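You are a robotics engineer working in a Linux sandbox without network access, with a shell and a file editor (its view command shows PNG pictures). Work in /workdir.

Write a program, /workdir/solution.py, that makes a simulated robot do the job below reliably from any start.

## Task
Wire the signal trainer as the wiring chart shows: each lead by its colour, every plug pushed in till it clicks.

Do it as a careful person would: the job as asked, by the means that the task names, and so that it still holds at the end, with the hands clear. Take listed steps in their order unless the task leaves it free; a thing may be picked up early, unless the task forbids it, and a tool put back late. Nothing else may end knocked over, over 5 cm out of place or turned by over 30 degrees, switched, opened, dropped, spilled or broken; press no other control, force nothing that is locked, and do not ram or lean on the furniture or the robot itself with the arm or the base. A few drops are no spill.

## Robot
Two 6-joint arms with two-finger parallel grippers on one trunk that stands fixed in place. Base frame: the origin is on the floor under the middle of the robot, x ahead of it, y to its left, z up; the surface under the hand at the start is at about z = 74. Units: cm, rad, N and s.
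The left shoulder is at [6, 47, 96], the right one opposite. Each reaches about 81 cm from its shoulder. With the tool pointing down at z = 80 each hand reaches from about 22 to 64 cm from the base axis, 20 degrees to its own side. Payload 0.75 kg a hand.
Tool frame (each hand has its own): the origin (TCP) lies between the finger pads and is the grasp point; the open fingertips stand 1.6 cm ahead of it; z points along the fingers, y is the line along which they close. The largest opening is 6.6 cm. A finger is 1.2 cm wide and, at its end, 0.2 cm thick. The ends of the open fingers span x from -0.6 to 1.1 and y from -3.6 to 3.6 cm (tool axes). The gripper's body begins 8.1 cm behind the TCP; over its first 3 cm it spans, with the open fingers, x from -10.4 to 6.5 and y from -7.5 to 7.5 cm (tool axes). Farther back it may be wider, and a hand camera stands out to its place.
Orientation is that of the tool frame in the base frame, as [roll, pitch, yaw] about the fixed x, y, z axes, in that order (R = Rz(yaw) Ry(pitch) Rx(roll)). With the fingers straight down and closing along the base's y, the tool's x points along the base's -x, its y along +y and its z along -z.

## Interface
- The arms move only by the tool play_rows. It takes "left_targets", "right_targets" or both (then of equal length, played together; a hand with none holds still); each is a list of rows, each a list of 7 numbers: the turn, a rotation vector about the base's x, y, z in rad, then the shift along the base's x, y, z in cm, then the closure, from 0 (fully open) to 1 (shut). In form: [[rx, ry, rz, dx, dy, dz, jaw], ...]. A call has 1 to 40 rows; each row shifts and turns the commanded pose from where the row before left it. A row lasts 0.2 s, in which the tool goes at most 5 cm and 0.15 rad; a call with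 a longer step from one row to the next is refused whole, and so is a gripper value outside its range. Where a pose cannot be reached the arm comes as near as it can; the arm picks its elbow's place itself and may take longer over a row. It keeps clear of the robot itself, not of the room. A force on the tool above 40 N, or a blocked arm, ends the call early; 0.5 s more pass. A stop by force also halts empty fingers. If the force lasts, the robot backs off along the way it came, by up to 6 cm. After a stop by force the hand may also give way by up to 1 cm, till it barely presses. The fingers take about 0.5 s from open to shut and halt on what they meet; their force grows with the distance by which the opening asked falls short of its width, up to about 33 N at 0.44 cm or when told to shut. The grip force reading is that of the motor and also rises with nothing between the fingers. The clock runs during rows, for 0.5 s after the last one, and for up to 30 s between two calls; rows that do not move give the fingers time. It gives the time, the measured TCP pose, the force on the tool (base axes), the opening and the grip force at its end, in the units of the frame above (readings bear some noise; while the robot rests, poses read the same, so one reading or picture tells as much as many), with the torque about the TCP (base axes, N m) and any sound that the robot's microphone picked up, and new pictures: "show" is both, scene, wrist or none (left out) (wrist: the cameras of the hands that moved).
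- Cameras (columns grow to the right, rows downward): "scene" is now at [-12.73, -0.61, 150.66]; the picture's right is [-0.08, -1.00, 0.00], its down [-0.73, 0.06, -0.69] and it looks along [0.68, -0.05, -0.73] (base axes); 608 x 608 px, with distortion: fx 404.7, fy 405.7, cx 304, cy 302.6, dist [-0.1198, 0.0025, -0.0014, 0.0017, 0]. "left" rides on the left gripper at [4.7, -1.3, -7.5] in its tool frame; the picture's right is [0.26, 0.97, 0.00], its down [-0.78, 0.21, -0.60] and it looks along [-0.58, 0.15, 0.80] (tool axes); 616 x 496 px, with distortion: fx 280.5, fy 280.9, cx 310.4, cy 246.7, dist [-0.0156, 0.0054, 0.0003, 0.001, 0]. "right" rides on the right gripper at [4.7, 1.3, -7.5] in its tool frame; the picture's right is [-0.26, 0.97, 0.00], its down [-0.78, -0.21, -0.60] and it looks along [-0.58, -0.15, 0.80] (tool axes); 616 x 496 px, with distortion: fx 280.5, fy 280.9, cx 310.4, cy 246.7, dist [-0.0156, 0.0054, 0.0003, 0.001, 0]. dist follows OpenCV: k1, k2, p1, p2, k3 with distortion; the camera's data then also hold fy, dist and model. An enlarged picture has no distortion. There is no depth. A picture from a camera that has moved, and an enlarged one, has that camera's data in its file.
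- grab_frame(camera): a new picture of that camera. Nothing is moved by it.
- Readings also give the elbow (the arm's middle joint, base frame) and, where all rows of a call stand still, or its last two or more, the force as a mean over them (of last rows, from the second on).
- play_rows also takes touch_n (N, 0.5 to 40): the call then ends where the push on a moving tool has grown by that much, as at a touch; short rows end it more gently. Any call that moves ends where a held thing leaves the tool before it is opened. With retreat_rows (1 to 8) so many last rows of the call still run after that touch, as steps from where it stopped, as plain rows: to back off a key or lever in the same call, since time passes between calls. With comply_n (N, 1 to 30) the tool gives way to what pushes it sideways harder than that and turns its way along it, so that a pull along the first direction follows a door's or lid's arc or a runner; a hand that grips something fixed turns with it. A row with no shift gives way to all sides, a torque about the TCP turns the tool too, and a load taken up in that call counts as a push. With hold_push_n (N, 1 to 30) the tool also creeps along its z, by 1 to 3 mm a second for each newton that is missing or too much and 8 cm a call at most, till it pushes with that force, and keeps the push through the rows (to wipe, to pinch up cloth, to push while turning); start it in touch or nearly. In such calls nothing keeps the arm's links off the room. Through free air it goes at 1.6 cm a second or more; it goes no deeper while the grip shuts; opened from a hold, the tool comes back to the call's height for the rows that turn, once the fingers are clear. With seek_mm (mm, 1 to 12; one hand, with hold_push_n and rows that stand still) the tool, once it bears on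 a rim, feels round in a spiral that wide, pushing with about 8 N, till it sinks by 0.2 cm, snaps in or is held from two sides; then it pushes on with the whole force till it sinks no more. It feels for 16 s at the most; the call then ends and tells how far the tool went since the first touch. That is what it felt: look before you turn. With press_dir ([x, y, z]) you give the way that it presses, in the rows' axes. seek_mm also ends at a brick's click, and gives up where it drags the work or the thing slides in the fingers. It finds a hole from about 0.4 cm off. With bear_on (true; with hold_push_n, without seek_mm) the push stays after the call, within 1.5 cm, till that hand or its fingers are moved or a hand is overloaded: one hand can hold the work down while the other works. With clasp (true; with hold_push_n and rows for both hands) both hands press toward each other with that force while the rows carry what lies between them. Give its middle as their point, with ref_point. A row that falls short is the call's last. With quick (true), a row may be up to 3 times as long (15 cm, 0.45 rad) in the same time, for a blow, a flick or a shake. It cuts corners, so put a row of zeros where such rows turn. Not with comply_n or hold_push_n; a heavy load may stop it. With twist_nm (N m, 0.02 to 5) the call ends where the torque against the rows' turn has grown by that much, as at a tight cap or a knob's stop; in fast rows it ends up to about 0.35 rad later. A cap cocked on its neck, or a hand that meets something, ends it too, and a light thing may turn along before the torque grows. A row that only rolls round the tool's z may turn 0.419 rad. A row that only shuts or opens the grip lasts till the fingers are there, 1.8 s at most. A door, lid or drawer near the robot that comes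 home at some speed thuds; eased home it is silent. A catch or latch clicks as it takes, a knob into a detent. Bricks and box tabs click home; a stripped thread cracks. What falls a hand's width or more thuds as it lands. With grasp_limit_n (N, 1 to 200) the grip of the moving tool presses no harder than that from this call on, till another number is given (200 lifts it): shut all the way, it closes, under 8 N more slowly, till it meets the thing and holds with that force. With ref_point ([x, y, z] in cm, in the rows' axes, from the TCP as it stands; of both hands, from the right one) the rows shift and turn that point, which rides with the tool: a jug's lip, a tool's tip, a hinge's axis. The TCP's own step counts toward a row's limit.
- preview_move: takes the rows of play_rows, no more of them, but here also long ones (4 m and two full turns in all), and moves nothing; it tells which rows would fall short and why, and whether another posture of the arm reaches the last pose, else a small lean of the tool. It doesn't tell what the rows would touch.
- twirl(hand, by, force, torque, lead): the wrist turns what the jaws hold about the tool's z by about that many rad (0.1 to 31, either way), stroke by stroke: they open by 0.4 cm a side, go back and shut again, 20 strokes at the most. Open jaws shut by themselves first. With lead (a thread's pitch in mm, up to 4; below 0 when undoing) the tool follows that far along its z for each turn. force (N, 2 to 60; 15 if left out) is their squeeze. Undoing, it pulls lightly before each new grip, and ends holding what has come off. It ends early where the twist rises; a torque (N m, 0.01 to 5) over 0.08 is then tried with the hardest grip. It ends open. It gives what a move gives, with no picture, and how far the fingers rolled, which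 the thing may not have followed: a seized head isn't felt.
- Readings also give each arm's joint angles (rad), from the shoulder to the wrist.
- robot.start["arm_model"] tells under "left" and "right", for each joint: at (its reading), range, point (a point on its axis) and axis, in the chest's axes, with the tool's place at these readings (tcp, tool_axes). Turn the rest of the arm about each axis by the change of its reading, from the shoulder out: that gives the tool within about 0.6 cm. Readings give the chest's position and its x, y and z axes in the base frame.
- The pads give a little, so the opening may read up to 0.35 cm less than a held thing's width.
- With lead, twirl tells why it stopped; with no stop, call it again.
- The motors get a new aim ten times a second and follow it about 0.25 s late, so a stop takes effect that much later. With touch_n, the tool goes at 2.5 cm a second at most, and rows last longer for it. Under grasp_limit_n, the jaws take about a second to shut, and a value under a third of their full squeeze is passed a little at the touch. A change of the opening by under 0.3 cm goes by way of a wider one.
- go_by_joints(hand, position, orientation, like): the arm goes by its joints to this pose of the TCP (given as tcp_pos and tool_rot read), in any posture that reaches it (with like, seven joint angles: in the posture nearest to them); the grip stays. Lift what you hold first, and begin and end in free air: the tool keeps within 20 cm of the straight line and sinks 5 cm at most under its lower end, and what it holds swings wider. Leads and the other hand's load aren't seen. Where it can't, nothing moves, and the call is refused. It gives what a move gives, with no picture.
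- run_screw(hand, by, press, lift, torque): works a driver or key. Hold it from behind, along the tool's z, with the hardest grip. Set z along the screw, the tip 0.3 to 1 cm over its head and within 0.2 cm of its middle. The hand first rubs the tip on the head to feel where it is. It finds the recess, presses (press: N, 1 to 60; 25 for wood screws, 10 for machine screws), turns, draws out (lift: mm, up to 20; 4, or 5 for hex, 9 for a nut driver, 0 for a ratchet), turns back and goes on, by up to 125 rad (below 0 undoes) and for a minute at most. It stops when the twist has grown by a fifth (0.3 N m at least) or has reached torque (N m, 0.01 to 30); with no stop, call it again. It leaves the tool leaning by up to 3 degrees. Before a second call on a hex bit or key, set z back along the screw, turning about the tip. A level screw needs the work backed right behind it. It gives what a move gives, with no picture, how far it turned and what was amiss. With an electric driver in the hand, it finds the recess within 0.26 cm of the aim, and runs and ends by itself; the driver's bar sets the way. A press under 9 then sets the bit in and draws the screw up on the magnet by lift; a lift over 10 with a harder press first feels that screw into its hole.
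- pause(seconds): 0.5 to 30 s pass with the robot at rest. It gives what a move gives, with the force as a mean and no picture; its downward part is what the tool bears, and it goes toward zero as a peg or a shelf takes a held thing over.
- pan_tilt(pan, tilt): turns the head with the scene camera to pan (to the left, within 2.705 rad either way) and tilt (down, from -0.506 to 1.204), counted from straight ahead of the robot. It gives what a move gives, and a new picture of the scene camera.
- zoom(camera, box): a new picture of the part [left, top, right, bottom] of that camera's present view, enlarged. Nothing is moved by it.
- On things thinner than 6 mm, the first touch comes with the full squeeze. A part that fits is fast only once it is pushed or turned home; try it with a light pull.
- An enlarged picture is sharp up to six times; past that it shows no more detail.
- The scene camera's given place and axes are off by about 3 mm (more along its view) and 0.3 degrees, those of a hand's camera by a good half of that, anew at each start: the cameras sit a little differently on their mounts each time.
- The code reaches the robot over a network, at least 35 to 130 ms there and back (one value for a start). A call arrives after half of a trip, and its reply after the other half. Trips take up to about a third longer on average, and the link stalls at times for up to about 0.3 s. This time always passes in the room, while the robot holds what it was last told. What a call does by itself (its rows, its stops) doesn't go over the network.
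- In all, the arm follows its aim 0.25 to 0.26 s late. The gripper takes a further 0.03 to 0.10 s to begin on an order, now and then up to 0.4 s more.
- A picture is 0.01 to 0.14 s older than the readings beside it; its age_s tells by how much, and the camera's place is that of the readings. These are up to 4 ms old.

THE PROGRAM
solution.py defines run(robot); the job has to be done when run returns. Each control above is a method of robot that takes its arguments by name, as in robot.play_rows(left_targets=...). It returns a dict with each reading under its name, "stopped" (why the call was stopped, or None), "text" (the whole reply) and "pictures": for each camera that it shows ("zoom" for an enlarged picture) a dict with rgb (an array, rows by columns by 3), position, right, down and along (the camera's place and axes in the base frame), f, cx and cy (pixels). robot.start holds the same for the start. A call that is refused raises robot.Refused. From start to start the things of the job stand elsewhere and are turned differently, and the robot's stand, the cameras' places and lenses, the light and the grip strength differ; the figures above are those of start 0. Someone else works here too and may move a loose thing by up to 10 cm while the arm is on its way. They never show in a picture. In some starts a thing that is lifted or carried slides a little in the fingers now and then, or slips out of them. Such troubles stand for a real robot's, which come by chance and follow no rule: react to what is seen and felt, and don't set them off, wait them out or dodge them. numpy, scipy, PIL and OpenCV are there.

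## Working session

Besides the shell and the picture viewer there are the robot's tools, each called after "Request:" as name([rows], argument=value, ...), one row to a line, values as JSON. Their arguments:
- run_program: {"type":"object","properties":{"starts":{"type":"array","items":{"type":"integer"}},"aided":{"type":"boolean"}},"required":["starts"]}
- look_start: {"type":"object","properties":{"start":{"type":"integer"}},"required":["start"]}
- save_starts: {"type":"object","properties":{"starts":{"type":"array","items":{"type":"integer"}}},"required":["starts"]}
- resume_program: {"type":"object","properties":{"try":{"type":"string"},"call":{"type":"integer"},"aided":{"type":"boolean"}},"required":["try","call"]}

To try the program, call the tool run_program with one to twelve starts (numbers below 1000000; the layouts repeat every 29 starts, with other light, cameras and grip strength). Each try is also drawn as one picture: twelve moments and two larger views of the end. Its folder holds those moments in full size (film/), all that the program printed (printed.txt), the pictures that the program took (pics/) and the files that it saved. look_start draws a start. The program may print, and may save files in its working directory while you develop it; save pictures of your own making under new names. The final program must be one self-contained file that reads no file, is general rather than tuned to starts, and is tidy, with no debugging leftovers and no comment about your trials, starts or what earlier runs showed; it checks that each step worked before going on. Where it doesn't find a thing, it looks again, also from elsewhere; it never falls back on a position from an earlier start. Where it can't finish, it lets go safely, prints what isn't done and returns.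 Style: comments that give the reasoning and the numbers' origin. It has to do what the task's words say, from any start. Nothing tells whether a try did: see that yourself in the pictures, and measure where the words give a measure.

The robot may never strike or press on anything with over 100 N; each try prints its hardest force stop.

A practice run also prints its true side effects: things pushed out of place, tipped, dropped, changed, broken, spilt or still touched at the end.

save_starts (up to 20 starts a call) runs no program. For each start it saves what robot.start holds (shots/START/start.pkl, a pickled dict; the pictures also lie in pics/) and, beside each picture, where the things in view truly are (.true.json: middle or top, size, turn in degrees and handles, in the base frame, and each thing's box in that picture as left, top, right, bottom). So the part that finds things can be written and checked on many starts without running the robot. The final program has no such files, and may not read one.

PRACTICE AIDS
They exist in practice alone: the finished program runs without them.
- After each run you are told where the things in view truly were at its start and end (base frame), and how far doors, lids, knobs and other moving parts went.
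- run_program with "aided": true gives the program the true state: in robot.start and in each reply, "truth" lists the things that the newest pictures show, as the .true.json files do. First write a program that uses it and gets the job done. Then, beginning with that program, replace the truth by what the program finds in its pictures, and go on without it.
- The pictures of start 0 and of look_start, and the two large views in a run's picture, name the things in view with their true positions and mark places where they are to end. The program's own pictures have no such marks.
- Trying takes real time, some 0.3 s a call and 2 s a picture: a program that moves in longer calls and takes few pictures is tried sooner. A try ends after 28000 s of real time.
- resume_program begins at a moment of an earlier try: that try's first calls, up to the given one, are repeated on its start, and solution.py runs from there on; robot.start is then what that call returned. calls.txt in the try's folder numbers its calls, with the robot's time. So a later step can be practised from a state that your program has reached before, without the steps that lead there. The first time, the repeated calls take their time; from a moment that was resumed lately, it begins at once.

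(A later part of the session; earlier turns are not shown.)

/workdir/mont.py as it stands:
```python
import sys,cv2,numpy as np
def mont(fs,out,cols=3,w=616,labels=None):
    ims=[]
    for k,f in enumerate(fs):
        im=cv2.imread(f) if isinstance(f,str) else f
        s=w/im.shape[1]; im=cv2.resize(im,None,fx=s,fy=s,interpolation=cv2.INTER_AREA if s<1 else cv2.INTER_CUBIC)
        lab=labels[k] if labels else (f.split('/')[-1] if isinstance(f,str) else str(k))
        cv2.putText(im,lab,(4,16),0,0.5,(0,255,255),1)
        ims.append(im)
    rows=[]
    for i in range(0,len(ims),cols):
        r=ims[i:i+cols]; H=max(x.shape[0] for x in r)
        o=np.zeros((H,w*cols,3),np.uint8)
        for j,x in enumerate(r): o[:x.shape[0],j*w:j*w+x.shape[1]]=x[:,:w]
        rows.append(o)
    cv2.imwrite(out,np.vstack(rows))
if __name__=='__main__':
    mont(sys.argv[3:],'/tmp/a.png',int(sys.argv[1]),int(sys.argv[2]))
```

```bash
cd /workdir && cat src/h_job.py
```

```text
# ---------------------------------------------------------------- the job

HEAD_POSES = ((0.0, 0.85), (0.0, 0.7), (0.2, 0.8), (-0.2, 0.8))      # pan and tilt
MOST_STEPS = 26


def trace(*items):
    print(*(np.round(item, 2) if isinstance(item, (np.ndarray, float)) else item for item in items))


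def angles(pose):
    return np.degrees(Rotation.from_matrix(pose.R).as_euler("xyz")).round(1)


class Job:
    def __init__(self, robot):
        self.link = Link(robot)
        self.arms = [Arm(self.link, side) for side in ("left", "right")]
        self.face = self.wiring = self.room = self.view = None
        self.filled = {}         # socket -> colour of the plug in it
        self.failed = []         # the steps that did not work

    # ---- looking with the head

    def park_pose(self, arm):
        """Beside its own shoulder a hand hides nothing of the leads; it keeps its wrist's roll."""
        pose = Pose([30, 42 * arm.outward, 100], np.diag([-1, 1, -1]))
        twist = np.clip(arm.posture(arm.pose).roll, -2.4, 2.4) - arm.posture(pose).roll
        return pose.nudged([0, 0, 0, 0, 0, twist])

    def park(self):
        for arm in self.arms:
            goal = self.park_pose(arm)
            if np.linalg.norm(arm.pose.p - goal.p) > 4:
                if self.room is None:
                    arm.move(goal)
                else:
                    self.travel(arm, goal, HOVER)

    def aim_head(self, pan, tilt):
        self.view = Picture(self.link.call("pan_tilt", pan=pan, tilt=tilt)["pictures"]["scene"])

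    def bench_pictures(self):
        """Two enlarged pictures, which hold the bench as far as the arms reach."""
        halves = ([[x, side * y, BENCH] for x in (21, 60) for y in (-2, 52)] for side in (-1, 1))
        return [self.link.zoom("scene", self.view.box_round(np.array(half), 0)) for half in halves]

    def study(self, pictures):
        """Find the sockets and read the chart; whether that worked."""
        row = find_row(pictures)
        if row is None:
            return False
        frame, reach = row[0], row[1] + 8
        thirds = ([[0, reach * (middle + y), z] for y in (-0.35, 0.35) for z in (-3, 3)] for middle in (-2 / 3, 0, 2 / 3))
        face = Face(frame, reach, [self.link.zoom("scene", self.view.box_round(frame.out(third), 0)) for third in thirds])
        bars = chart_bars(self.view, frame)
        if len(bars) < 2:
            return False
        ends = np.vstack(list(bars.values()))
        middle, half = (ends.min(0) + ends.max(0)) / 2, 1.35 * np.ptp(ends[:, 0])
        self.wiring = read_chart(self.link.zoom("scene", self.view.box(middle - half, middle + half, 0)), face)
        self.face, self.room = face, Room(face, self.filled)
        return self.wiring is not None

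    def map_bench(self, pictures, low=(16, -58), high=(60, 58), hidden=None):
        bench = BenchMap(pictures, low, high, hidden)
        # The trainer, and the plugs that are in it, are not part of the bench.
        local = self.face.frame.into(bench.points)
        beside = (local[..., 1] > self.face.places.max() + 3.2) | (local[..., 1] < self.face.places.min() - 3.2)
        bench.known &= local[..., 0] < np.where(beside, 6, -0.4)
        for index in self.filled:
            seated = plug_before(self.face.socket(index), 0, -PIN_DEPTH)
            bench.known &= cv2.dilate(bench.cover(seated, (BODY, CONE)), bench.disc(1.0)) == 0
        return bench

    # ---- moving

    def travel(self, arm, goal, height, opening=None):
        """Go to a pose by the first way that is clear: straight, or at least so high over the bench."""
        start = arm.pose

        def lifted(pose, level):
            return pose.shifted(UP * max(level - pose.p[2], 0))

        def drawn_in(pose, level):
            home = np.array([34, 22 * arm.outward, level])
            return Pose(home + (lifted(pose, level).p - home) * 0.6, pose.R)

        ways = []
        for level in BENCH + height + np.array([0, 3, 7]):
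            ways += [[lifted(start, level), lifted(goal, level), goal],
                     [lifted(start, level), drawn_in(start, level), drawn_in(goal, level), lifted(goal, level), goal]]
        risks = []
        for way in ways:
            way[:] = [b for a, b in zip([start, *way], way) if np.abs(a.step_to(b)).max() > 0.01]
            poses = [pose for a, b in zip([start, *way], way) for pose in arm.way(a, b, 2.0)] or [goal]
            # The ends were planned with their own margins; between them the readings may be 2 cm off.
            ends = [min(np.linalg.norm(pose.p - start.p), np.linalg.norm(pose.p - goal.p)) for pose in poses]
            risks.append(max(max(min(0.4 * end - 1, 2) - self.room.clearance(pose, opening or arm.opening, arm.held),
                                 5 * (arm.strain(pose) - 1.25)) for pose, end in zip(poses, ends)))
            if risks[-1] <= 0:
                break
        trace("  travel", arm.side, goal.p, np.array(risks))
        arm.move(*(ways[int(np.argmin(risks))] or [goal]), opening=opening)

    # ---- picking up and laying down

    def lying_plug(self, arm, colour, expected):
        """The plug near where it is expected, as the hand's camera sees it from above."""
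        picture = self.link.look(arm.side)
        hidden = arm.hides(picture)
        bench = BenchMap([picture], expected.p[:2] - 10, expected.p[:2] + 10, hidden)
        for score, pose in bench.plugs(colour):
            step = expected.step_to(pose)
            trace("  seen", score, step)
            if score > 0.35 and np.linalg.norm(step[:2]) < 4.5 and abs(step[5]) < 0.6:
                pose, share = fit_plug(picture, colour, pose, [1, 1, 1.5, 0.05, 0.05, 0.2], hidden)
                trace("  hover fit", pose.p, angles(pose), share)
                if share > 0.4:
                    return pose
        raise Setback(f"the {colour} plug is not where the head saw it")

    def refit(self, arm, colour, plug, spread, least):
        picture = arm.view(plug.out([[x, y, 0] for x in (-3.6, 3.8) for y in (-1.3, 1.3)]), 150)
        fitted, share = fit_plug(picture, colour, plug, spread, arm.hides(picture))
        trace("  refit", plug.step_to(fitted) * [1, 1, 1, 57, 57, 57], angles(fitted), share)
        if share < least:
            raise Setback(f"the {colour} plug does not show where it should")
        return fitted

    def pick(self, step):
        """Take a plug from the bench; by how much the readings put the bench too high."""
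        arm, colour, hold, exact = step.arm, step.colour, step.hold, isinstance(step, Direct)
        self.travel(arm, raised(step.plug, hold, HOVER), HOVER, opening=4.5)
        plug = self.lying_plug(arm, colour, step.plug)
        arm.move(raised(plug, hold, 3.0), opening=GRIP_OPENING, speed=2.0)
        plug = self.refit(arm, colour, plug, [0.4, 0.4, 0.7, 0.04, 0.04, 0.1], 0.3)
        arm.settle(raised(plug, hold, 1.0), 0.25)
        arm.move(raised(plug, hold, -0.1), speed=1.0)
        if exact:
            plug = self.refit(arm, colour, plug, [0.2, 0.2, 0.3, 0.03, 0.03, 0.05], 0.3)
            miss = raised(plug, hold, 0).p - arm.pose.p
            trace("  grasp miss", plug.R.T @ miss)
            if np.linalg.norm(miss) > 0.3:
                arm.move(raised(plug, hold, -0.05), speed=1.0)
        held = arm.pose.inverse() @ plug
        arm.grip(0.0)
        trace("  gripped", arm.opening)
        if not (1.08 < arm.opening < 1.36 if exact else 0.15 < arm.opening < 1.9):
            raise Setback(f"the fingers closed to {arm.opening} cm on the {colour} plug")
        # The pads centre the plug and square it up; only its slant and place between them remain.
        pin = unit(held.R[:, 0] * [1, 0, 1])
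        side = np.array([0, np.sign(held.R[1, 1]), 0])
        arm.held = Pose(held.p * [1, 0, 1], np.column_stack([pin, side, np.cross(pin, side)]))
        arm.move(arm.pose.shifted(raised(plug, hold, 3.0).p - raised(plug, hold, 0).p), speed=2.0)
        return plug.p[2] - LYING

    def let_go(self, arm):
        """Open just enough to free the plug, and draw the fingers back along themselves."""
        arm.held = None
        arm.grip(max(GRIP_OPENING, arm.opening + 0.6) if arm.asked == 0 else arm.asked)
        arm.move(arm.pose.shifted(-4.5 * arm.pose.R[:, 2]), speed=1.5)

    def relay(self, step):
        place = step.place.shifted(UP * self.pick(step))
        self.travel(step.arm, raised(place, step.hold_there, 3.0), 7.0)
        step.arm.move(raised(place, step.hold_there, 0.0), speed=1.0)
        self.let_go(step.arm)

    def recover(self, arm):
        """After a setback: put what the hand holds on the bench, away from the trainer, and rise."""
        for _ in range(3):
            try:
                if arm.held is not None and arm.opening > 0.15:
                    frame, pose = self.face.frame, arm.pose
                    back = pose.shifted(frame.R[:, 0] * min(-12 - frame.into(pose.p)[0], 0))
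                    lowest = pose.out(np.vstack(fingers(arm.opening)))[:, 2].min()
                    arm.held = None
                    arm.move(back, back.shifted(UP * (BENCH + 0.3 - lowest)), speed=1.5)
                self.let_go(arm)
                return
            except Setback as setback:
                print(f"While letting go, {setback}.")

    # ---- plugging in

    def socket_in_view(self, arm, index):
        picture = arm.view(self.face.socket(index).out([[x, y, z] for x in (-2, 2) for y in (-5, 5) for z in (-1, 3)]), 280)
        plug = [polygon(picture, arm.pose @ arm.held, part) for part in (BODY, PIN)]
        return find_socket(picture, self.face, index, arm.hides(picture) | paint(picture.rgb.shape[:2], plug))

    def refit_socket(self, arm, socket, spread):
        picture, plug = arm.view(socket.out(DISC * (1.3 + spread)), 105), arm.pose @ arm.held
        covered = paint(picture.rgb.shape[:2], [polygon(picture, plug, part) for part in (BODY, PIN)])
        hidden = arm.hides(picture) | cv2.dilate(covered, round_kernel(0.2 * picture.scale(plug.p)))
        fitted, share = fit_disc(picture, socket, [spread, spread, spread, 0.005, 0.06 * spread + 0.01, 0.06 * spread + 0.01], hidden)
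        trace("  disc", socket.step_to(fitted)[:3], share, "tip", self.tip(arm, fitted), angles(fitted.inverse() @ plug))
        if share < 0.4:
            raise Setback("the socket does not show where it should")
        return fitted

    @staticmethod
    def tip(arm, socket):
        """The pin's tip in the socket's frame: its depth, and how far it is left of the axis and over it."""
        return socket.into((arm.pose @ arm.held).out([PIN_TIP, 0, 0]))

    def plug_in(self, step):
        arm = step.arm

        def tool(socket, gap, rise=0.0):
            return plug_before(socket, step.lean, gap, rise) @ arm.held.inverse()

        self.pick(step)
        self.travel(arm, tool(self.face.socket(step.socket), LOOK_GAP, LOOK_RISE), HOVER)
        socket = self.socket_in_view(arm, step.socket)
        if socket is None:
            arm.move(tool(self.face.socket(step.socket), LOOK_GAP + 2, LOOK_RISE - 2), speed=1.5)
            socket = self.socket_in_view(arm, step.socket)
        if socket is None:
            raise Setback("the hand's camera does not find the socket")
        trace("  socket", self.face.socket(step.socket).step_to(socket) * [1, 1, 1, 57, 57, 57])
        arm.move(tool(socket, 3.0), tool(socket, 2.0), speed=1.5)
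        for _ in range(3):
            # The plug may have shifted in the fingers, on its way or against the socket's rim.
            plug = self.refit(arm, step.colour, arm.pose @ arm.held, [0.4, 0.15, 0.3, 0.03, 0.06, 0.03], 0.25)
            arm.held = arm.pose.inverse() @ plug
            socket = self.refit_socket(arm, socket, 0.6)
            # Going only forward keeps every joint on one side of its play.
            for gap in (1.2, 0.65, 0.25):
                arm.move(tool(socket, gap), speed=0.25)
                socket = self.refit_socket(arm, socket, 0.15)
            if self.enter(arm, socket) and self.push_home(arm, socket):
                self.filled[step.socket] = step.colour
                self.let_go(arm)
                return
            arm.move(arm.pose.shifted(-socket.R[:, 0] * (self.tip(arm, socket)[0] + 3)), tool(socket, 2.0), speed=1.0)
        raise Setback(f"the {step.colour} plug does not go in")

    def enter(self, arm, socket):
        """Steer the pin's tip into the hole; whether it got past the rim."""
        for depth in (0.3, 0.45):
            arm.move(arm.pose.shifted(socket.R @ ([depth, 0, 0] - self.tip(arm, socket))), speed=0.25)
            trace("  enter", self.tip(arm, socket), self.link.state[arm.side + "_ft_force"])
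            if self.tip(arm, socket)[0] > 0.17:
                return True
        return False

    def push_home(self, arm, socket):
        """Push until the plug snaps in; whether it did.

        The arm is a spring of about 15 N to the cm: the catch takes some 12 N, and the push is
        given up at twice that."""
        along, start, led = socket.R[:, 0], self.tip(arm, socket)[0], 0.0
        self.link.heard = ""
        step = PIN_DEPTH - start + 0.2
        while "snap" not in self.link.heard and led < 1.7:
            before, rows = self.tip(arm, socket)[0], int(step / 0.3) + 1
            try:
                arm.play([[0, 0, 0, *(along * step / rows)]] * rows)
            except Setback as setback:
                trace("  push stopped", str(setback)[:80])
                led = 0.0      # a stop takes the push off by itself
                break
            led, step = led + step - (self.tip(arm, socket)[0] - before), 0.22
            trace("  push", self.tip(arm, socket), led, self.link.state[arm.side + "_ft_force"], self.link.heard)
            if self.tip(arm, socket)[0] > PIN_DEPTH + 0.5:
                break
        # Left loaded, the hand would spring forward when it opens.
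        arm.play([[0, 0, 0, *(-along * led / 2)]] * 2)
        trace("  eased", self.tip(arm, socket), self.link.state[arm.side + "_ft_force"], self.link.heard)
        return "snap" in self.link.heard and "pop" not in self.link.heard and self.tip(arm, socket)[0] > PIN_DEPTH - 0.3

    # ---- the whole job

    def open_sockets(self):
        sockets = {colour: [index for index in pair if index not in self.filled] for colour, pair in self.wiring.items()}
        return {colour: indices for colour, indices in sockets.items() if indices}

    def check_seated(self, pictures):
        """Strike off the plugs that no longer stand in their sockets."""
        for index, colour in list(self.filled.items()):
            x, y = np.meshgrid(np.arange(-3.5, 1, 0.25), np.linspace(-0.35, 0.35, 5))
            points = self.face.socket(index).out(np.stack([x, y, np.full_like(x, BODY_SIDE)], -1))
            picture = max(pictures, key=lambda picture: picture.sample(points)[1].sum())
            like = likeness(picture.sample(points)[0], colour, bench_colour(picture.rgb))
            trace("  seated", index, colour, "".join(str(int(v * 9.9)) for v in like.mean(0)))
            if like[:, 6:13].mean() < 0.3:
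                print(f"The {colour} plug has come out of its socket.")
                del self.filled[index]

    def wire(self):
        self.park()
        for pan, tilt in HEAD_POSES:
            self.aim_head(pan, tilt)
            if self.study(self.bench_pictures()):
                break
        else:
            raise Setback("the sockets or the chart cannot be read")
        trace(self.wiring, self.face.frame.p)
        for _ in range(MOST_STEPS):
            pictures = self.bench_pictures()
            self.check_seated(pictures)
            self.room, sockets = Room(self.face, self.filled), self.open_sockets()
            if not sockets:
                return
            bench = self.map_bench(pictures)
            found = {colour: bench.plugs(colour) for colour in sockets}
            trace("PLUGS", *[f"{colour}:" + ",".join(f"{score:.2f}({pose.p[0]:.0f} {pose.p[1]:.0f} {angles(pose)[2]:.0f})" for score, pose in hits[:len(sockets[colour]) + 1]) for colour, hits in found.items()])
            plugs = {colour: [pose for score, pose in hits[:len(sockets[colour])] if score > 0.5] for colour, hits in found.items()}
            seated = {colour: self.face.socket(index).p for index, colour in self.filled.items()}
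            step = Planner(self.arms, self.face, self.room, bench).next_step(plugs, sockets, seated, self.failed)
            if step is None:
                raise Setback("no plug is in reach")
            try:
                (self.plug_in if isinstance(step, Direct) else self.relay)(step)
            except Setback as setback:
                print(f"Setback: {setback}.")
                trace(f"SETBACK {setback}")
                self.failed.append(step)
                self.recover(step.arm)
            self.room = Room(self.face, self.filled)
            self.park()


def run(robot):
    job = Job(robot)
    try:
        job.wire()
    except Setback as setback:
        print(f"Giving up: {setback}.")
    trace("OPEN", job.wiring and job.open_sockets())
```

```bash
cd /workdir && cat src/g_plan.py dev.py build.py v.py
```

```text
# ---------------------------------------------------------------- how to hold a plug, and where

GRIP_OPENING = 2.4       # leaves 5 mm on each side of a plug
# A plug goes in with the hand's camera over its pin.  The fingers then have to slant by this much
# for the camera to stay in front of the trainer; more would put the hand's bracket on the bench.
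PLUG_IN_PITCH = np.radians(28)
LOOK_GAP, LOOK_RISE = 3.0, 6.0      # from here the socket and its label are well inside the picture
HOVER = 9.0
ROBOT_FRONT, ROBOT_TOP = 18.3, 83.5      # the robot's own base plate, measured from a hand's camera

# over: the camera is on the pin's side.  pitch: the fingers slant toward the pin.  lean: the hand
# rolls about the plug, to its left.  at: where along the plug the pads meet it.
Hold = namedtuple("Hold", "over pitch lean at")


def cheapest(option):
    return option[0]


@functools.cache
def tool_on_plug(hold):
    """The tool's pose in the frame of a lying plug, with a fingertip just on the bench."""
    rolled = turn([-hold.lean, 0, 0])
    axes = rolled @ turn([0, -hold.pitch, 0]) @ np.diag([1, -1, -1] if hold.over else [-1, 1, -1])
    lowest = (np.vstack(fingers(GRIP_OPENING)) @ axes.T)[:, 2].min()
    pads = axes @ [0.27, 0, 1.0]
    return Pose(rolled @ [hold.at - pads[0], 0, (-BODY_SIDE - lowest) / np.cos(hold.lean)], axes)


def raised(plug, hold, height):
    """The tool's pose so high over its grasp of a plug, the plug staying between the fingers."""
    return plug @ tool_on_plug(hold).shifted(turn([-hold.lean, 0, 0]) @ UP * height)


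def plug_before(socket, lean, gap, rise=0.0):
    """A plug's pose with its pin so far in front of a socket; a gap below 0 is inside it."""
    return socket @ Pose([-PIN_TIP - gap, 0, rise], turn([-lean, 0, 0]))


def between(*corners):
    """Points about 1 cm apart along the lines from corner to corner."""
    corners = np.array(corners, float)
    return np.vstack([np.linspace(a, b, int(np.linalg.norm(b - a)) + 2) for a, b in zip(corners, corners[1:])])


# The hand behind its fingers, from the job sheet: finger rails, camera, bracket and motor.
HAND = np.vstack([between([x, -y, z], [x, y, z], [-x2, y, z], [-x2, -y, z], [x, -y, z]) for x, x2, y, z in (
    (2.5, 2.5, 7.5, -8.1), (2.5, 2.5, 7.5, -11), (6.5, 10.4, 2.6, -8.1), (6.5, 10.4, 2.6, -13), (3, 3, 3, -20))])


class Room:
    """What a hand has to keep clear of, as boxes in the trainer's frame."""

    def __init__(self, face, filled):
        self.frame, floor = face.frame, BENCH - SOCKET_HEIGHT
        left, right = face.places.max() + 3.2, face.places.min() - 3.2
        boxes = [([0, right, floor], [8, left, TRAINER_TOP - SOCKET_HEIGHT]),
                 ([2, right, floor], [8, left, TRAINER_TOP + 2.3 - SOCKET_HEIGHT]),     # button, sensors, lamp
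                 ([6, -200, floor], [60, 200, 60])]                                     # the charts behind it
        boxes += [([CONE_END - BODY_HALF - 1, face.places[k] - 0.8, -0.8], [0, face.places[k] + 0.8, 0.8]) for k in filled]
        self.low, self.high = map(np.array, zip(*boxes))

    def clearance(self, tool, opening, held=None):
        """The least gap between hand and room, after allowing for a slant that is 3 degrees off."""
        blades = [between(*((x, side * (opening / 2 + thick), z) for x, z, thick in (*FINGER[0], FINGER[0][0])))
                  for side in (-1, 1)]
        load = [] if held is None else [held.out(between([CONE_END, 0, -BODY_SIDE], [PIN_TIP, 0, -BODY_SIDE]))]
        own = np.vstack([HAND, *blades, *load])
        points = tool.out(own)
        local = self.frame.into(points)[:, None]
        gaps = np.maximum(self.low - local, local - self.high).max(-1).min(-1)
        gaps = np.minimum(gaps, np.maximum(points[:, 0] - ROBOT_FRONT, points[:, 2] - ROBOT_TOP))
        gaps[:len(HAND)] = np.minimum(gaps[:len(HAND)], points[:len(HAND), 2] - BENCH)
        return np.min(gaps - 0.05 * np.linalg.norm(own, axis=1))


Direct = namedtuple("Direct", "cost colour plug arm hold socket lean")
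Relay = namedtuple("Relay", "cost colour plug arm hold place hold_there")
PLUG_IN_HOLD = Hold(True, PLUG_IN_PITCH, 0, 0)


class Planner:
    """Chooses the next plug, with hand and hold, from what one look at the bench shows.

    A plug goes straight into its socket where one hand can do that.  Otherwise it is first laid
    down again, pointing at the trainer, where the hand for that socket can take it."""

    def __init__(self, arms, face, room, bench):
        self.arms, self.face, self.room, self.bench = arms, face, room, bench
        self.socket_ways = functools.cache(self.socket_ways)

    def socket_ways(self, index):
        """(cost, arm, lean) of each arm's easiest way to push a plug into a socket, the best first."""
        socket, held, best = self.face.socket(index), tool_on_plug(PLUG_IN_HOLD), []
        for arm in self.arms:
            ways = []
            for lean in np.radians(np.arange(-35, 36, 5)):
                tools = [plug_before(socket, lean, *at) @ held for at in ((LOOK_GAP, LOOK_RISE), (3, 0), (-PIN_DEPTH, 0))]
                strain = max(arm.strain(tool) for tool in tools)
                if strain < 1.1 and self.room.clearance(tools[-1], GRIP_OPENING) > 0:
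                    ways.append((strain ** 2 + 4 * lean ** 2, arm, lean))
            best += sorted(ways, key=cheapest)[:1]
        return sorted(best, key=cheapest)

    def clutter(self, colour, plug, at):
        """How much of the fingers' way to this place on a plug is taken by other things."""
        own = cv2.dilate(self.bench.cover(plug, (BODY, CONE, STUB, PIN)), self.bench.disc(0.9))
        foreign = np.max([like for other, like in self.bench.like.items() if other not in (colour, "black")], axis=0)
        taken = np.maximum(foreign, (1 - self.bench.bare) * (1 - own) * self.bench.known)
        x, y = np.meshgrid(np.arange(at - 1.2, at + 1.05, 0.125), np.arange(-1.7, 1.75, 0.125))
        points = plug.out(np.stack([x, y, np.where(abs(y) < BODY_SIDE, 0.5, -0.3)], -1))
        return float(np.mean(self.bench.at(taken, points)))

    def overhang(self, tool):
        """How much of the hand hangs low over other work, such as the tray, which is 7 cm high at most."""
        points = tool.out(HAND)
        under = self.bench.at(self.bench.bulky, points * [1, 1, 0] + UP * LYING)
        return float(np.sum(under * (points[:, 2] < BENCH + 8))) / 10

    def holds(self, arm, colour, plug, overs, pitches, places):
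        """(cost, hold) for each way in which this arm can pick up a plug, the cheapest first."""
        clutter = {at: self.clutter(colour, plug, at) for at in places}
        found = []
        for hold in map(Hold._make, itertools.product(overs, pitches, np.radians([0, -10, 10, -20, 20, -27, 27]), places)):
            tool = raised(plug, hold, 0)
            strain = max(arm.strain(tool), arm.strain(raised(plug, hold, HOVER)))
            if strain < 1:
                gap = min(self.room.clearance(raised(plug, hold, height), GRIP_OPENING) for height in (0, 3))
                if gap > -0.25:
                    found.append((strain ** 2 + 8 * hold.lean ** 2 + 0.4 * abs(hold.at) + 25 * clutter[hold.at]
                                  + 4 * max(0.4 - gap, 0) + 3 * self.overhang(tool), hold))
        return sorted(found, key=cheapest)

    @staticmethod
    def turns_short(arm, start, goal):
        """Whether the hand gets there by the short way round, which does not wind up the lead."""
        return abs(arm.posture(goal).roll - arm.posture(start).roll) < np.pi

    def direct(self, colour, plug, index):
        """The ways to take a plug from where it lies into a socket."""
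        for cost, arm, lean in self.socket_ways(index):
            goal = plug_before(self.face.socket(index), lean, 0) @ tool_on_plug(PLUG_IN_HOLD)
            for more, hold in self.holds(arm, colour, plug, [True], [PLUG_IN_PITCH], (0, -0.6)):
                if abs(hold.lean) < 0.36 and more < 3 and self.turns_short(arm, raised(plug, hold, 0), goal):
                    yield Direct(cost + more, colour, plug, arm, hold, index, lean)

    def resting_places(self, colour, index, anchor):
        """(cost, pose) of clear places from which a plug can go straight into this socket."""
        bench, socket, places = self.bench, self.face.socket(index), []
        own = cv2.dilate(np.uint8(bench.like[colour] > 0.3), bench.disc(0.9))
        taken = np.uint8((bench.bare < 0.5) & (own == 0) | ~bench.known)
        room = cv2.distanceTransform(1 - taken, cv2.DIST_L2, 5) * bench.CELL
        for (cost, arm, _), back, aside, heading in itertools.product(
                self.socket_ways(index), np.arange(11, 28, 2.0), np.arange(-30, 31, 2.5), (0.1, 0.6)):
            plug = socket @ level_pose(-back, aside, LYING - SOCKET_HEIGHT, heading * arm.outward)
            free = bench.at(room, plug.out([[-1.5, 0, 0], [0, 0, 0], [1.5, 0, 0]])).min()
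            if free < 0.5 or anchor is not None and np.linalg.norm(plug.p - anchor) > 0.72 * LEAD_SPAN:
                continue
            # The lead is springy and may swing a plug round a little when it is let go.
            strain = max(arm.strain(raised(plug.nudged([0, 0, 0, 0, 0, swing]), PLUG_IN_HOLD, 0)) for swing in (-0.35, 0.35))
            if strain < 1 and self.room.clearance(raised(plug, PLUG_IN_HOLD, 0), GRIP_OPENING) > 1.2:
                places.append((cost + strain ** 2 + 0.03 * np.hypot(back, aside) + 0.5 * max(3.5 - free, 0) ** 2, plug))
        return sorted(places, key=cheapest)

    def relay(self, colour, plug, places):
        """The easiest way of each arm and each side of its hand to lay a plug on one of these places."""
        for arm, over in itertools.product(self.arms, (False, True)):
            holds = self.holds(arm, colour, plug, [over], np.radians([0, -15, 15, 28]), (0, -0.9, 0.9, -2.2, -3.3))
            options = []
            for cost, hold in holds[:6]:
                start, found = raised(plug, hold, 0), len(options)
                for (more, place), lean in itertools.product(places, np.radians([0, -18, 18])):
                    there = hold._replace(lean=lean)
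                    tool = raised(place, there, 0)
                    strain = max(arm.strain(tool), arm.strain(raised(place, there, 4)))
                    if strain < 1 and self.turns_short(arm, start, tool) and self.room.clearance(tool, GRIP_OPENING) > 1:
                        options.append(Relay(cost + more + strain ** 2 + 5 * lean ** 2 + abs(hold.pitch) + 3 * self.overhang(tool)
                                             + 0.03 * np.linalg.norm(place.p - plug.p), colour, plug, arm, hold, place, there))
                    if len(options) > found + 30:
                        break
            yield from sorted(options, key=cheapest)[:1]

    def next_step(self, plugs, sockets, seated, failed):
        """The best step, or None.  For each colour: its loose plugs, its open sockets, its seated plug."""
        def under_sockets(plug):
            x, y, _ = self.face.frame.into(plug.p)
            return x > -7.5 and self.face.places.min() - 6 < y < self.face.places.max() + 6

        # A plug that lies under the sockets is out of reach once other plugs stand over it.
        loose = [(colour, plug) for colour in plugs for plug in plugs[colour]]
        pressing = [plug for _, plug in loose if under_sockets(plug)]

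        def own_socket(colour, plug):
            """Of a lead's two ends, the left one is for the left socket."""
            return sorted(sockets[colour])[-1 if any(other.p[1] > plug.p[1] for other in plugs[colour]) else 0]

        def total(step):
            cost = step.cost - 4 * under_sockets(step.plug) - 0.06 * step.plug.p[0] - (step.colour in seated)
            for past in failed:
                if past.colour == step.colour and np.linalg.norm(past.plug.p - step.plug.p) < 5:
                    cost += 1 + 2 * (past.arm is step.arm and past.hold == step.hold)
            if isinstance(step, Relay):
                return cost + 2.5
            place = self.face.socket(step.socket).p
            return (cost + 1.5 * (step.socket != own_socket(step.colour, step.plug))
                    + 7 * any(abs(plug.p[1] - place[1]) < 9 for plug in pressing if plug is not step.plug))

        steps = [step for colour, plug in loose for index in sockets[colour] for step in self.direct(colour, plug, index)]
        # Planning a relay is slow, so it is left out for a plug whose best case would not win.
        for bound, colour, plug in sorted(((total(Relay(1.0, colour, plug, *[None] * 4)), colour, plug) for colour, plug in loose), key=cheapest):
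            if bound < min(map(total, steps), default=np.inf):
                steps += self.relay(colour, plug, self.resting_places(colour, own_socket(colour, plug), seated.get(colour)))
        for step in sorted(steps, key=total)[:1]:
            trace("PLAN", type(step).__name__, step.colour, step.plug.p, angles(step.plug)[2], step.arm.side, np.array(step.hold), "cost", step.cost, total(step),
                  *((step.socket, step.lean) if isinstance(step, Direct) else (step.place.p, angles(step.place)[2], step.hold_there.lean)))
        return min(steps, key=total, default=None)


import pickle, traceback, time
np.set_printoptions(precision=2, suppress=True, linewidth=200)
LOG = []
OUT = open('trace.txt', 'w')
_call = Link.call
def logged(self, name, **k):
    r = _call(self, name, **k)
    r2 = {a: b for a, b in r.items()}
    if 'pictures' in r2:
        r2['pictures'] = {c: {**p, 'rgb': cv2.imencode('.png', np.ascontiguousarray(p['rgb']))[1].tobytes()} for c, p in r['pictures'].items()}
    LOG.append((name, k, r2))
    if r.get('heard') and r['heard'] != 'snap': trace('HEARD', r['heard'])
    return r
Link.call = logged
def trace(*items):
    print(f'[{len(LOG)-1}]', *(np.round(item, 2) if isinstance(item, (np.ndarray, float)) else item for item in items), file=OUT, flush=True)

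_run = run
def run(robot):
    LOG.append(('start', {}, robot.start))
    try:
        _run(robot)
    except Exception:
        traceback.print_exc(file=OUT); print('CRASH')
    finally:
        OUT.flush()
        for part in range(0, len(LOG), 200):
            pickle.dump(LOG[part:part + 200], open(f'log{part // 200:02d}.pkl', 'wb'))
import glob,sys
src=''.join(open(f).read() for f in sorted(glob.glob('/workdir/src/[a-z]_*.py')))
open('/workdir/lib.py','w').write(src)
if len(sys.argv)>1:
    extra=open(sys.argv[1]).read() if sys.argv[1]!='final' else ''
    open('/workdir/solution.py','w').write(src+extra)
import pickle,sys,cv2,numpy as np
from mont import mont
def load(run):
    import glob
    return sum((pickle.load(open(f,'rb')) for f in sorted(glob.glob(f'/workdir/runs/{run}/log*.pkl'))),[])
def pic(L,i,c=None):
    P=L[i][2]['pictures']; p=dict(P[c] if c else list(P.values())[0])
    if isinstance(p['rgb'],bytes): p['rgb']=cv2.imdecode(np.frombuffer(p['rgb'],np.uint8),1)
    return p
if __name__=='__main__':
    L=load(sys.argv[1]); cols=int(sys.argv[2]); w=int(sys.argv[3])
    idx=[int(a) for a in sys.argv[4:]]
    mont([np.ascontiguousarray(pic(L,i)['rgb'][...,::-1]) for i in idx],'/tmp/a.png',cols,w,[str(i) for i in idx])
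```

```bash
cd /workdir && cat src/b_shape.py src/c_bench.py src/e_near.py
```

```text
# ---------------------------------------------------------------- shapes and their outlines

def turned_part(profile):
    """Points on a part that is round about x, from its (x, radius) stations."""
    angles = np.linspace(0, 2 * np.pi, 48, endpoint=False)
    return np.array([[x, r * np.cos(a), r * np.sin(a)] for x, r in profile for a in angles])


def rounded_bar(half, radius):
    """Points on the eight rounded corners of a bar."""
    steps = np.linspace(0, np.pi / 2, 6)
    corner = np.array([[np.sin(a), np.cos(a) * np.cos(b), np.cos(a) * np.sin(b)] for a in steps for b in steps])
    signs = np.array(list(itertools.product((-1, 1), repeat=3)))
    return (signs[:, None] * (np.array(half) - radius + radius * corner)).reshape(-1, 3)


# Every part is convex, so its outline in a picture is the hull of its points.
BODY = rounded_bar((BODY_HALF, BODY_SIDE, BODY_SIDE), BODY_ROUND)
CONE = turned_part([(-BODY_HALF, CONE_WIDE), (CONE_END, CONE_NARROW)])
PIN = turned_part([(BODY_HALF, PIN_RADIUS), (PIN_TIP - PIN_TAPER, PIN_RADIUS), (PIN_TIP, PIN_POINT)])
STUB = turned_part([(CONE_END, LEAD_RADIUS), (CONE_END - 1.2, LEAD_RADIUS)])
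DISC = turned_part([(0, DISC_RADIUS)])

# A finger's blade and knuckle as corners (x, z, thickness) in the tool's frame, triangulated from
# the hand camera's pictures at several openings.
FINGER = ([(0.8, 1.55, 0.2), (-0.25, 1.55, 0.2), (-1.3, -5.9, 1.9), (2.0, -4.0, 1.9)],
          [(2.0, -4.0, 1.9), (3.05, -5.1, 1.9), (3.05, -6.2, 1.9), (2.2, -6.9, 1.9), (-1.3, -6.9, 1.9)])


def fingers(opening, grown=0.0):
    """Corners of both fingers in the tool's frame, as convex pieces, grown by so much all round."""
    pieces = []
    for side, piece in itertools.product((-1, 1), FINGER):
        corners = [[x, side * (opening / 2 + y), z] for x, z, thick in piece for y in (0, thick)]
        pieces.append((np.array(corners)[:, None] + grown * np.r_[np.eye(3), -np.eye(3)]).reshape(-1, 3))
    return pieces


def polygon(picture, pose, part):
    return cv2.convexHull(picture.project(pose.out(part)).astype(np.float32))[:, 0]


def paint(shape, polygons):
    mask = np.zeros(shape, np.uint8)
    for corners in polygons:
        cv2.fillConvexPoly(mask, np.round(corners * 16).astype(np.int32), 1, shift=4)
    return mask


def outline(picture, pose, part, spacing=3.0):
    """Points of a part along its outline, about so many pixels apart, and the outward normals."""
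    pixels = picture.project(pose.out(part))
    order = cv2.convexHull(pixels.astype(np.float32), returnPoints=False)[:, 0]
    order = np.r_[order, order[0]]
    edges = np.diff(pixels[order], axis=0)
    lengths = np.maximum(np.linalg.norm(edges, axis=1), 1e-6)
    ends = np.cumsum(lengths)
    along = np.arange(spacing / 2, ends[-1], max(spacing, ends[-1] / 300))
    edge = np.searchsorted(ends, along)
    left = ((ends[edge] - along) / lengths[edge])[:, None]
    points = left * part[order[edge]] + (1 - left) * part[order[edge + 1]]
    normals = edges[edge, ::-1] * [1, -1] / lengths[edge, None]
    return points, normals


def profiles(image, pixels, normals, steps):
    grid = (pixels[:, None] + normals[:, None] * steps[:, None]).astype(np.float32)
    return cv2.remap(image.astype(np.float32), grid, None, cv2.INTER_LINEAR, borderMode=cv2.BORDER_REPLICATE)


def strongest(response, steps):
    """For each row: where its peak lies, to a fraction of a step, and how high it is."""
    rows = np.arange(len(response))
    best = np.argmax(response[:, 1:-1], axis=1) + 1
    before, peak, after = (response[rows, best + k] for k in (-1, 0, 1))
    bend = np.minimum(before - 2 * peak + after, -1e-6)
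    shift = np.clip((before - after) / (2 * bend), -1, 1)
    return steps[best] + shift * (steps[1] - steps[0]), peak


def likeness_edges(likeness, pixels, normals, reach):
    """How far along each normal the likeness falls from the thing's to the background's."""
    steps = np.linspace(-1.5, 1.5, 49) * reach
    slope = -gaussian_filter1d(profiles(likeness, pixels, normals, steps), 2.5, axis=1, order=1) * 6.3
    offset, height = strongest(slope * np.exp(-0.25 * (steps / reach) ** 2), steps)
    return offset, ramp(height, 0.15, 0.5)


def colour_edges(rgb, pixels, normals, reach):
    """How far along each normal the colour changes most.  This has no bias to either side."""
    steps = np.arange(-2 * reach, 2 * reach + 0.1, 0.5)
    slope = gaussian_filter1d(profiles(rgb, pixels, normals, steps), 1.5, axis=1, order=1)
    offset, height = strongest(np.linalg.norm(slope, axis=2) * np.exp(-0.5 * (steps / reach) ** 2), steps)
    return offset, ramp(height, 1.0, 5.0)


def fit_pose(picture, pose, points, normals, offsets, weights, noise, belief):
    """Move a pose so that its points meet the edges found; belief is (pose, spread of each step)."""
    targets = picture.project(pose.out(points)) + normals * offsets[:, None]

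    def misses(trial):
        return np.sum((picture.project(trial.out(points)) - targets) * normals, axis=1)

    for wider in (3, 2, 1, 1):
        miss = misses(pose)
        slopes = np.array([misses(pose.nudged(step)) - miss for step in np.eye(6) * 1e-4]).T / 1e-4
        # Cauchy weights shed the points that found another thing's edge.  Neighbouring points
        # share their errors, so eight of them count as one.
        weight = weights / (1 + (miss / (wider * noise)) ** 2) / noise ** 2 / 8
        stiffness = 1 / np.square(belief[1])
        step = np.linalg.solve(slopes.T @ (slopes * weight[:, None]) + np.diag(stiffness),
                               stiffness * pose.step_to(belief[0]) - slopes.T @ (weight * miss))
        pose = pose.nudged(step)
    return pose, misses(pose)


# ---------------------------------------------------------------- finding plugs on the bench

# Hue in degrees, how far it may be off, and the saturations between which a colour counts more and
# more.  Green needs the most, because the bench is a pale green; yellow is narrow against card.
HUES = {"red": (2, 25, 0.22, 0.42), "yellow": (46, 12, 0.3, 0.5),
        "green": (133, 22, 0.33, 0.48), "blue": (222, 25, 0.25, 0.45)}
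COLOURS = (*HUES, "black")
BENCH_TINT = np.float32([0.77, 1.0, 0.88])   # red, green and blue of the bench in neutral light


def hsv(rgb):
    return np.moveaxis(cv2.cvtColor(np.float32(rgb) / 255, cv2.COLOR_RGB2HSV), -1, 0)


def bench_colour(rgb):
    """The colour of the bench in a picture, which tells that camera's brightness and cast."""
    hue, saturation, value = hsv(rgb)
    pale_green = (abs(hue - 140) < 55) & (saturation > 0.08) & (saturation < 0.4) & (value > 0.2)
    return np.median(rgb[pale_green], axis=0) if pale_green.sum() > 200 else 130 * BENCH_TINT


def likeness(rgb, colour, bench):
    """How much each pixel looks like a lead of this colour, or like a pin's "metal", from 0 to 1."""
    if colour in HUES:
        # Half of the bench's tint is put down to the light; the rest may be sheen on the bench.
        hue, saturation, value = hsv(rgb * np.sqrt(BENCH_TINT * bench[1] / bench))
        middle, width, pale, full = HUES[colour]
        off = abs((hue - middle + 180) % 360 - 180)
        return ramp(off, 1.4 * width, width) * ramp(saturation, pale, full) * ramp(value * 255 / bench[1], 0.1, 0.2)
    # Shade keeps the bench's green, while black plastic and metal lack it.
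    ratio = np.float32(rgb / bench)
    red, green, blue = np.moveaxis(ratio, -1, 0)
    neutral = ramp((0.7 * red + 0.3 * blue - green) / (green + 0.15), 0.04, 0.11)
    neutral *= ramp(np.ptp(ratio, axis=-1) / (ratio.max(-1) + 0.15), 0.42, 0.3)
    if colour == "metal":
        return neutral
    return np.maximum(neutral * ramp(green, 0.9, 0.7), ramp(ratio.max(-1), 0.25, 0.15))


def finger_mask(picture, tool, opening):
    """The fingers in a hand's picture: what is grey where they are, give or take 3 mm."""
    near = paint(picture.rgb.shape[:2], [polygon(picture, tool, piece) for piece in fingers(opening, 0.3)])
    bench = bench_colour(picture.rgb)
    dull = (likeness(picture.rgb, "metal", bench) > 0.4) | ((picture.rgb / bench).max(-1) < 0.4)
    return near & cv2.morphologyEx(np.uint8(dull), cv2.MORPH_CLOSE, round_kernel(3))


class BenchMap:
    """A patch of the bench as seen from one place, laid flat at the height of a lying plug."""

    CELL = 0.125

    def __init__(self, pictures, low, high, hidden=None):
        self.eye, self.low = pictures[0].pose.p, np.array(low, float)
        x, y = np.meshgrid(*(np.arange(a, b, self.CELL) for a, b in zip(low, high)))
        self.points = np.stack([x, y, np.full_like(x, LYING)], -1)
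        self.rgb, self.known = np.zeros(self.points.shape, np.float32), np.zeros(x.shape, bool)
        bench = bench_colour(pictures[0].rgb)
        for picture in pictures:
            colours, shown = picture.sample(self.points)
            if hidden is not None:
                pixels = np.float32(picture.project(self.points))
                shown &= cv2.remap(cv2.dilate(hidden, round_kernel(5)), pixels, None, cv2.INTER_NEAREST) == 0
            self.rgb[shown] = colours[shown] * bench / bench_colour(picture.rgb)
            self.known |= shown
        self.like = {colour: likeness(self.rgb, colour, bench) * self.known for colour in COLOURS}
        # Anything dark that is far wider than a plug is the robot itself or some other part.
        dark = np.uint8((self.like["black"] > 0.3) | ~self.known)
        self.known &= cv2.dilate(cv2.morphologyEx(dark, cv2.MORPH_OPEN, self.disc(3.2)), self.disc(0.3)) == 0
        tint = self.rgb / np.maximum(self.rgb.sum(-1, keepdims=True), 1) - bench / bench.sum()
        self.bare = ramp(np.linalg.norm(tint, axis=-1), 0.075, 0.045) * ramp(self.like["black"], 0.7, 0.3)
        self.bulky = cv2.morphologyEx(np.uint8((self.bare < 0.5) & self.known), cv2.MORPH_OPEN, self.disc(3.0))

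    def disc(self, diameter):
        return round_kernel(diameter / self.CELL)

    def cells(self, points):
        """Where points in space show in the map, as (column, row)."""
        rays = np.asarray(points, float) - self.eye
        flat = self.eye + rays * ((LYING - self.eye[2]) / rays[..., 2:])
        return (flat[..., :2] - self.low) / self.CELL

    def cover(self, pose, parts):
        hulls = [cv2.convexHull(self.cells(pose.out(part)).astype(np.float32))[:, 0] for part in parts]
        return paint(self.known.shape, hulls)

    def at(self, layer, points):
        cells = np.round(self.cells(points)).astype(int)
        return layer[np.clip(cells[..., 1], 0, layer.shape[0] - 1), np.clip(cells[..., 0], 0, layer.shape[1] - 1)]

    def plugs(self, colour):
        """(score, pose) of what looks like a plug of this colour, the best first."""
        # Where another lead lies on top nothing is known of this one.
        others = np.max([self.like[other] for other in HUES if other != colour], axis=0)
        known = np.float32(self.known & (cv2.dilate(others, self.disc(0.3)) < 0.5))
        like = np.float32(self.like[colour]) * known
        lumps = cv2.GaussianBlur(like, (0, 0), 0.5 / self.CELL) - cv2.GaussianBlur(like, (0, 0), 2 / self.CELL)
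        rows, columns = np.nonzero((lumps == cv2.dilate(lumps, self.disc(2.5))) & (lumps > 0.25))
        layers = [np.pad(np.float32(layer), 60) for layer in (like, known, (1 - self.bare) * self.known)]
        found = [self.match_plug(layers, rows[k], columns[k]) for k in np.argsort(-lumps[rows, columns])[:7]]
        kept = []
        for score, pose in sorted(found, key=lambda hit: -hit[0]):
            if all(np.linalg.norm(pose.p - other.p) > 1.3 and abs(other.into(pose.p)[1]) + max(
                    abs(other.into(pose.p)[0]) - 3.0, 0) > 1.1 for _, other in kept):
                kept.append((score, pose))
        return kept

    def match_plug(self, layers, row, column):
        """The lying plug that best explains the lump at a cell: colour inside, none just outside."""
        windows = [layer[row:row + 121, column:column + 121] for layer in layers]
        centre = self.points[row, column]
        best = (-np.inf, None)
        for heading in np.radians(np.arange(0, 360, 10)):
            pose = level_pose(*centre, heading)
            hulls = [cv2.convexHull(np.float32(self.cells(pose.out(part)) - [column, row] + 44))[:, 0]
                     for part in (BODY, CONE, STUB)]
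            inside = paint((89, 89), hulls)
            rim = cv2.dilate(paint((89, 89), hulls[:2]), self.disc(1.4)) & ~cv2.dilate(inside, self.disc(0.3))
            sums = [[cv2.matchTemplate(window, np.float32(mask), cv2.TM_CCORR) for window in windows[:count]]
                    for mask, count in ((inside, 2), (rim, 3))]
            (colour_in, known_in), (colour_out, known_out, cluttered) = sums
            # A hidden part neither speaks for a plug nor fully against it.
            score = (colour_in / (0.75 * known_in + 0.25 * inside.sum()) - colour_out / (known_out + 20)
                     - 0.4 * cluttered / (known_out + 20))
            _, top, _, at = cv2.minMaxLoc(score)
            if top > best[0]:
                best = (top, pose.shifted(np.r_[(np.array(at) - 16) * self.CELL, 0]))
        return best


# ---------------------------------------------------------------- close views from a hand

def free_outline(picture, pose, part, others):
    """The outline of a part where it is in view and clear of the other parts."""
    points, normals = outline(picture, pose, part)
    pixels = picture.project(pose.out(points))
    covered = paint(picture.rgb.shape[:2], [polygon(picture, pose, other) for other in others])
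    free = picture.shows(pixels, 4) & (profiles(covered, pixels, normals, np.array([-2, 0, 2])).max(1) == 0)
    return points[free], normals[free], pixels[free]


def fit_parts(picture, pose, spread, parts, hidden, reaches):
    """Fit a pose to the edges of its parts, given as (points, likeness, parts that cover it).

    Edges in the likeness draw it in, over these reaches in cm; then those in the colours, which
    are sharper, settle it.  It also gives the share of the outline that lies on an edge."""
    belief, share = (pose, spread), 0.0
    for reach in (*reaches, 0, 0):
        found = []
        span = max(reach * picture.scale(pose.p), 3.0)
        for part, like, others in parts:
            points, normals, pixels = free_outline(picture, pose, part, others)
            if len(points):
                offsets, weights = likeness_edges(like, pixels, normals, span)
                if reach == 0:
                    offsets, sharp = colour_edges(picture.rgb, pixels, normals, 2.0)
                    weights = weights * sharp
                # An edge with a finger on its outer side may be that finger's own.
                beyond = profiles(hidden, pixels + normals * offsets[:, None], normals, np.array([4, 6]))
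                found.append((points, normals, offsets, weights * (1 - beyond.max(1))))
        if not found:
            return pose, 0.0
        points, normals, offsets, weights = map(np.concatenate, zip(*found))
        pose, misses = fit_pose(picture, pose, points, normals, offsets, weights, span / 3 if reach else 0.5, belief)
        share = np.sum((abs(misses) < 1.5) & (weights > 0.3)) / max(len(weights), 20)
    return pose, share


def fit_plug(picture, colour, pose, spread, hidden, reaches=(0.6, 0.3, 0.15, 0.08)):
    bench = bench_colour(picture.rgb)
    like, metal = (likeness(picture.rgb, name, bench) for name in (colour, "metal"))
    parts = [(BODY, like, (CONE, PIN)), (CONE, like, (BODY, STUB)), (PIN, metal, (BODY,))]
    return fit_parts(picture, pose, spread, parts, hidden, reaches)


def fit_disc(picture, pose, spread, hidden, reaches=(0.4, 0.2, 0.1)):
    dark = ramp(ink(grey(picture.rgb), 1.6 * picture.scale(pose.p)), 0.15, 0.55)
    return fit_parts(picture, pose, spread, [(DISC, dark, ())], hidden, reaches)


def find_socket(picture, face, index, hidden):
    """A socket's pose as a hand's camera sees it.  It is known by the label over it."""
    expected = face.socket(index)
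    scale = picture.scale(expected.p)
    discs = []
    for pixels in blobs((ink(grey(picture.rgb), 1.6 * scale) > 0.35) & (hidden == 0), 0.3 * scale ** 2):
        rays = picture.rays(pixels) @ expected.R
        if rays[:, 0].min() < 0.05:
            continue
        # On a face 1 cm from the camera the disc would be this small, which gives its distance.
        flat = rays / rays[:, :1]
        _, wide, high = flat.std(0)
        pose = Pose(picture.pose.p + expected.R @ flat.mean(0) * DISC_RADIUS / 2 / wide, expected.R)
        if 0.55 < high / wide < 1.8 and np.all(abs(expected.into(pose.p)) < 4.5):
            discs.append(pose)
    for pose in sorted(discs, key=lambda pose: abs(expected.into(pose.p)[1])):
        pose, share = fit_disc(picture, pose, [1, 1, 1, 0.01, 0.07, 0.07], hidden, (0.2, 0.1))
        if share > 0.6 and face.identify(picture, pose) == index:
            return pose
    return None
```

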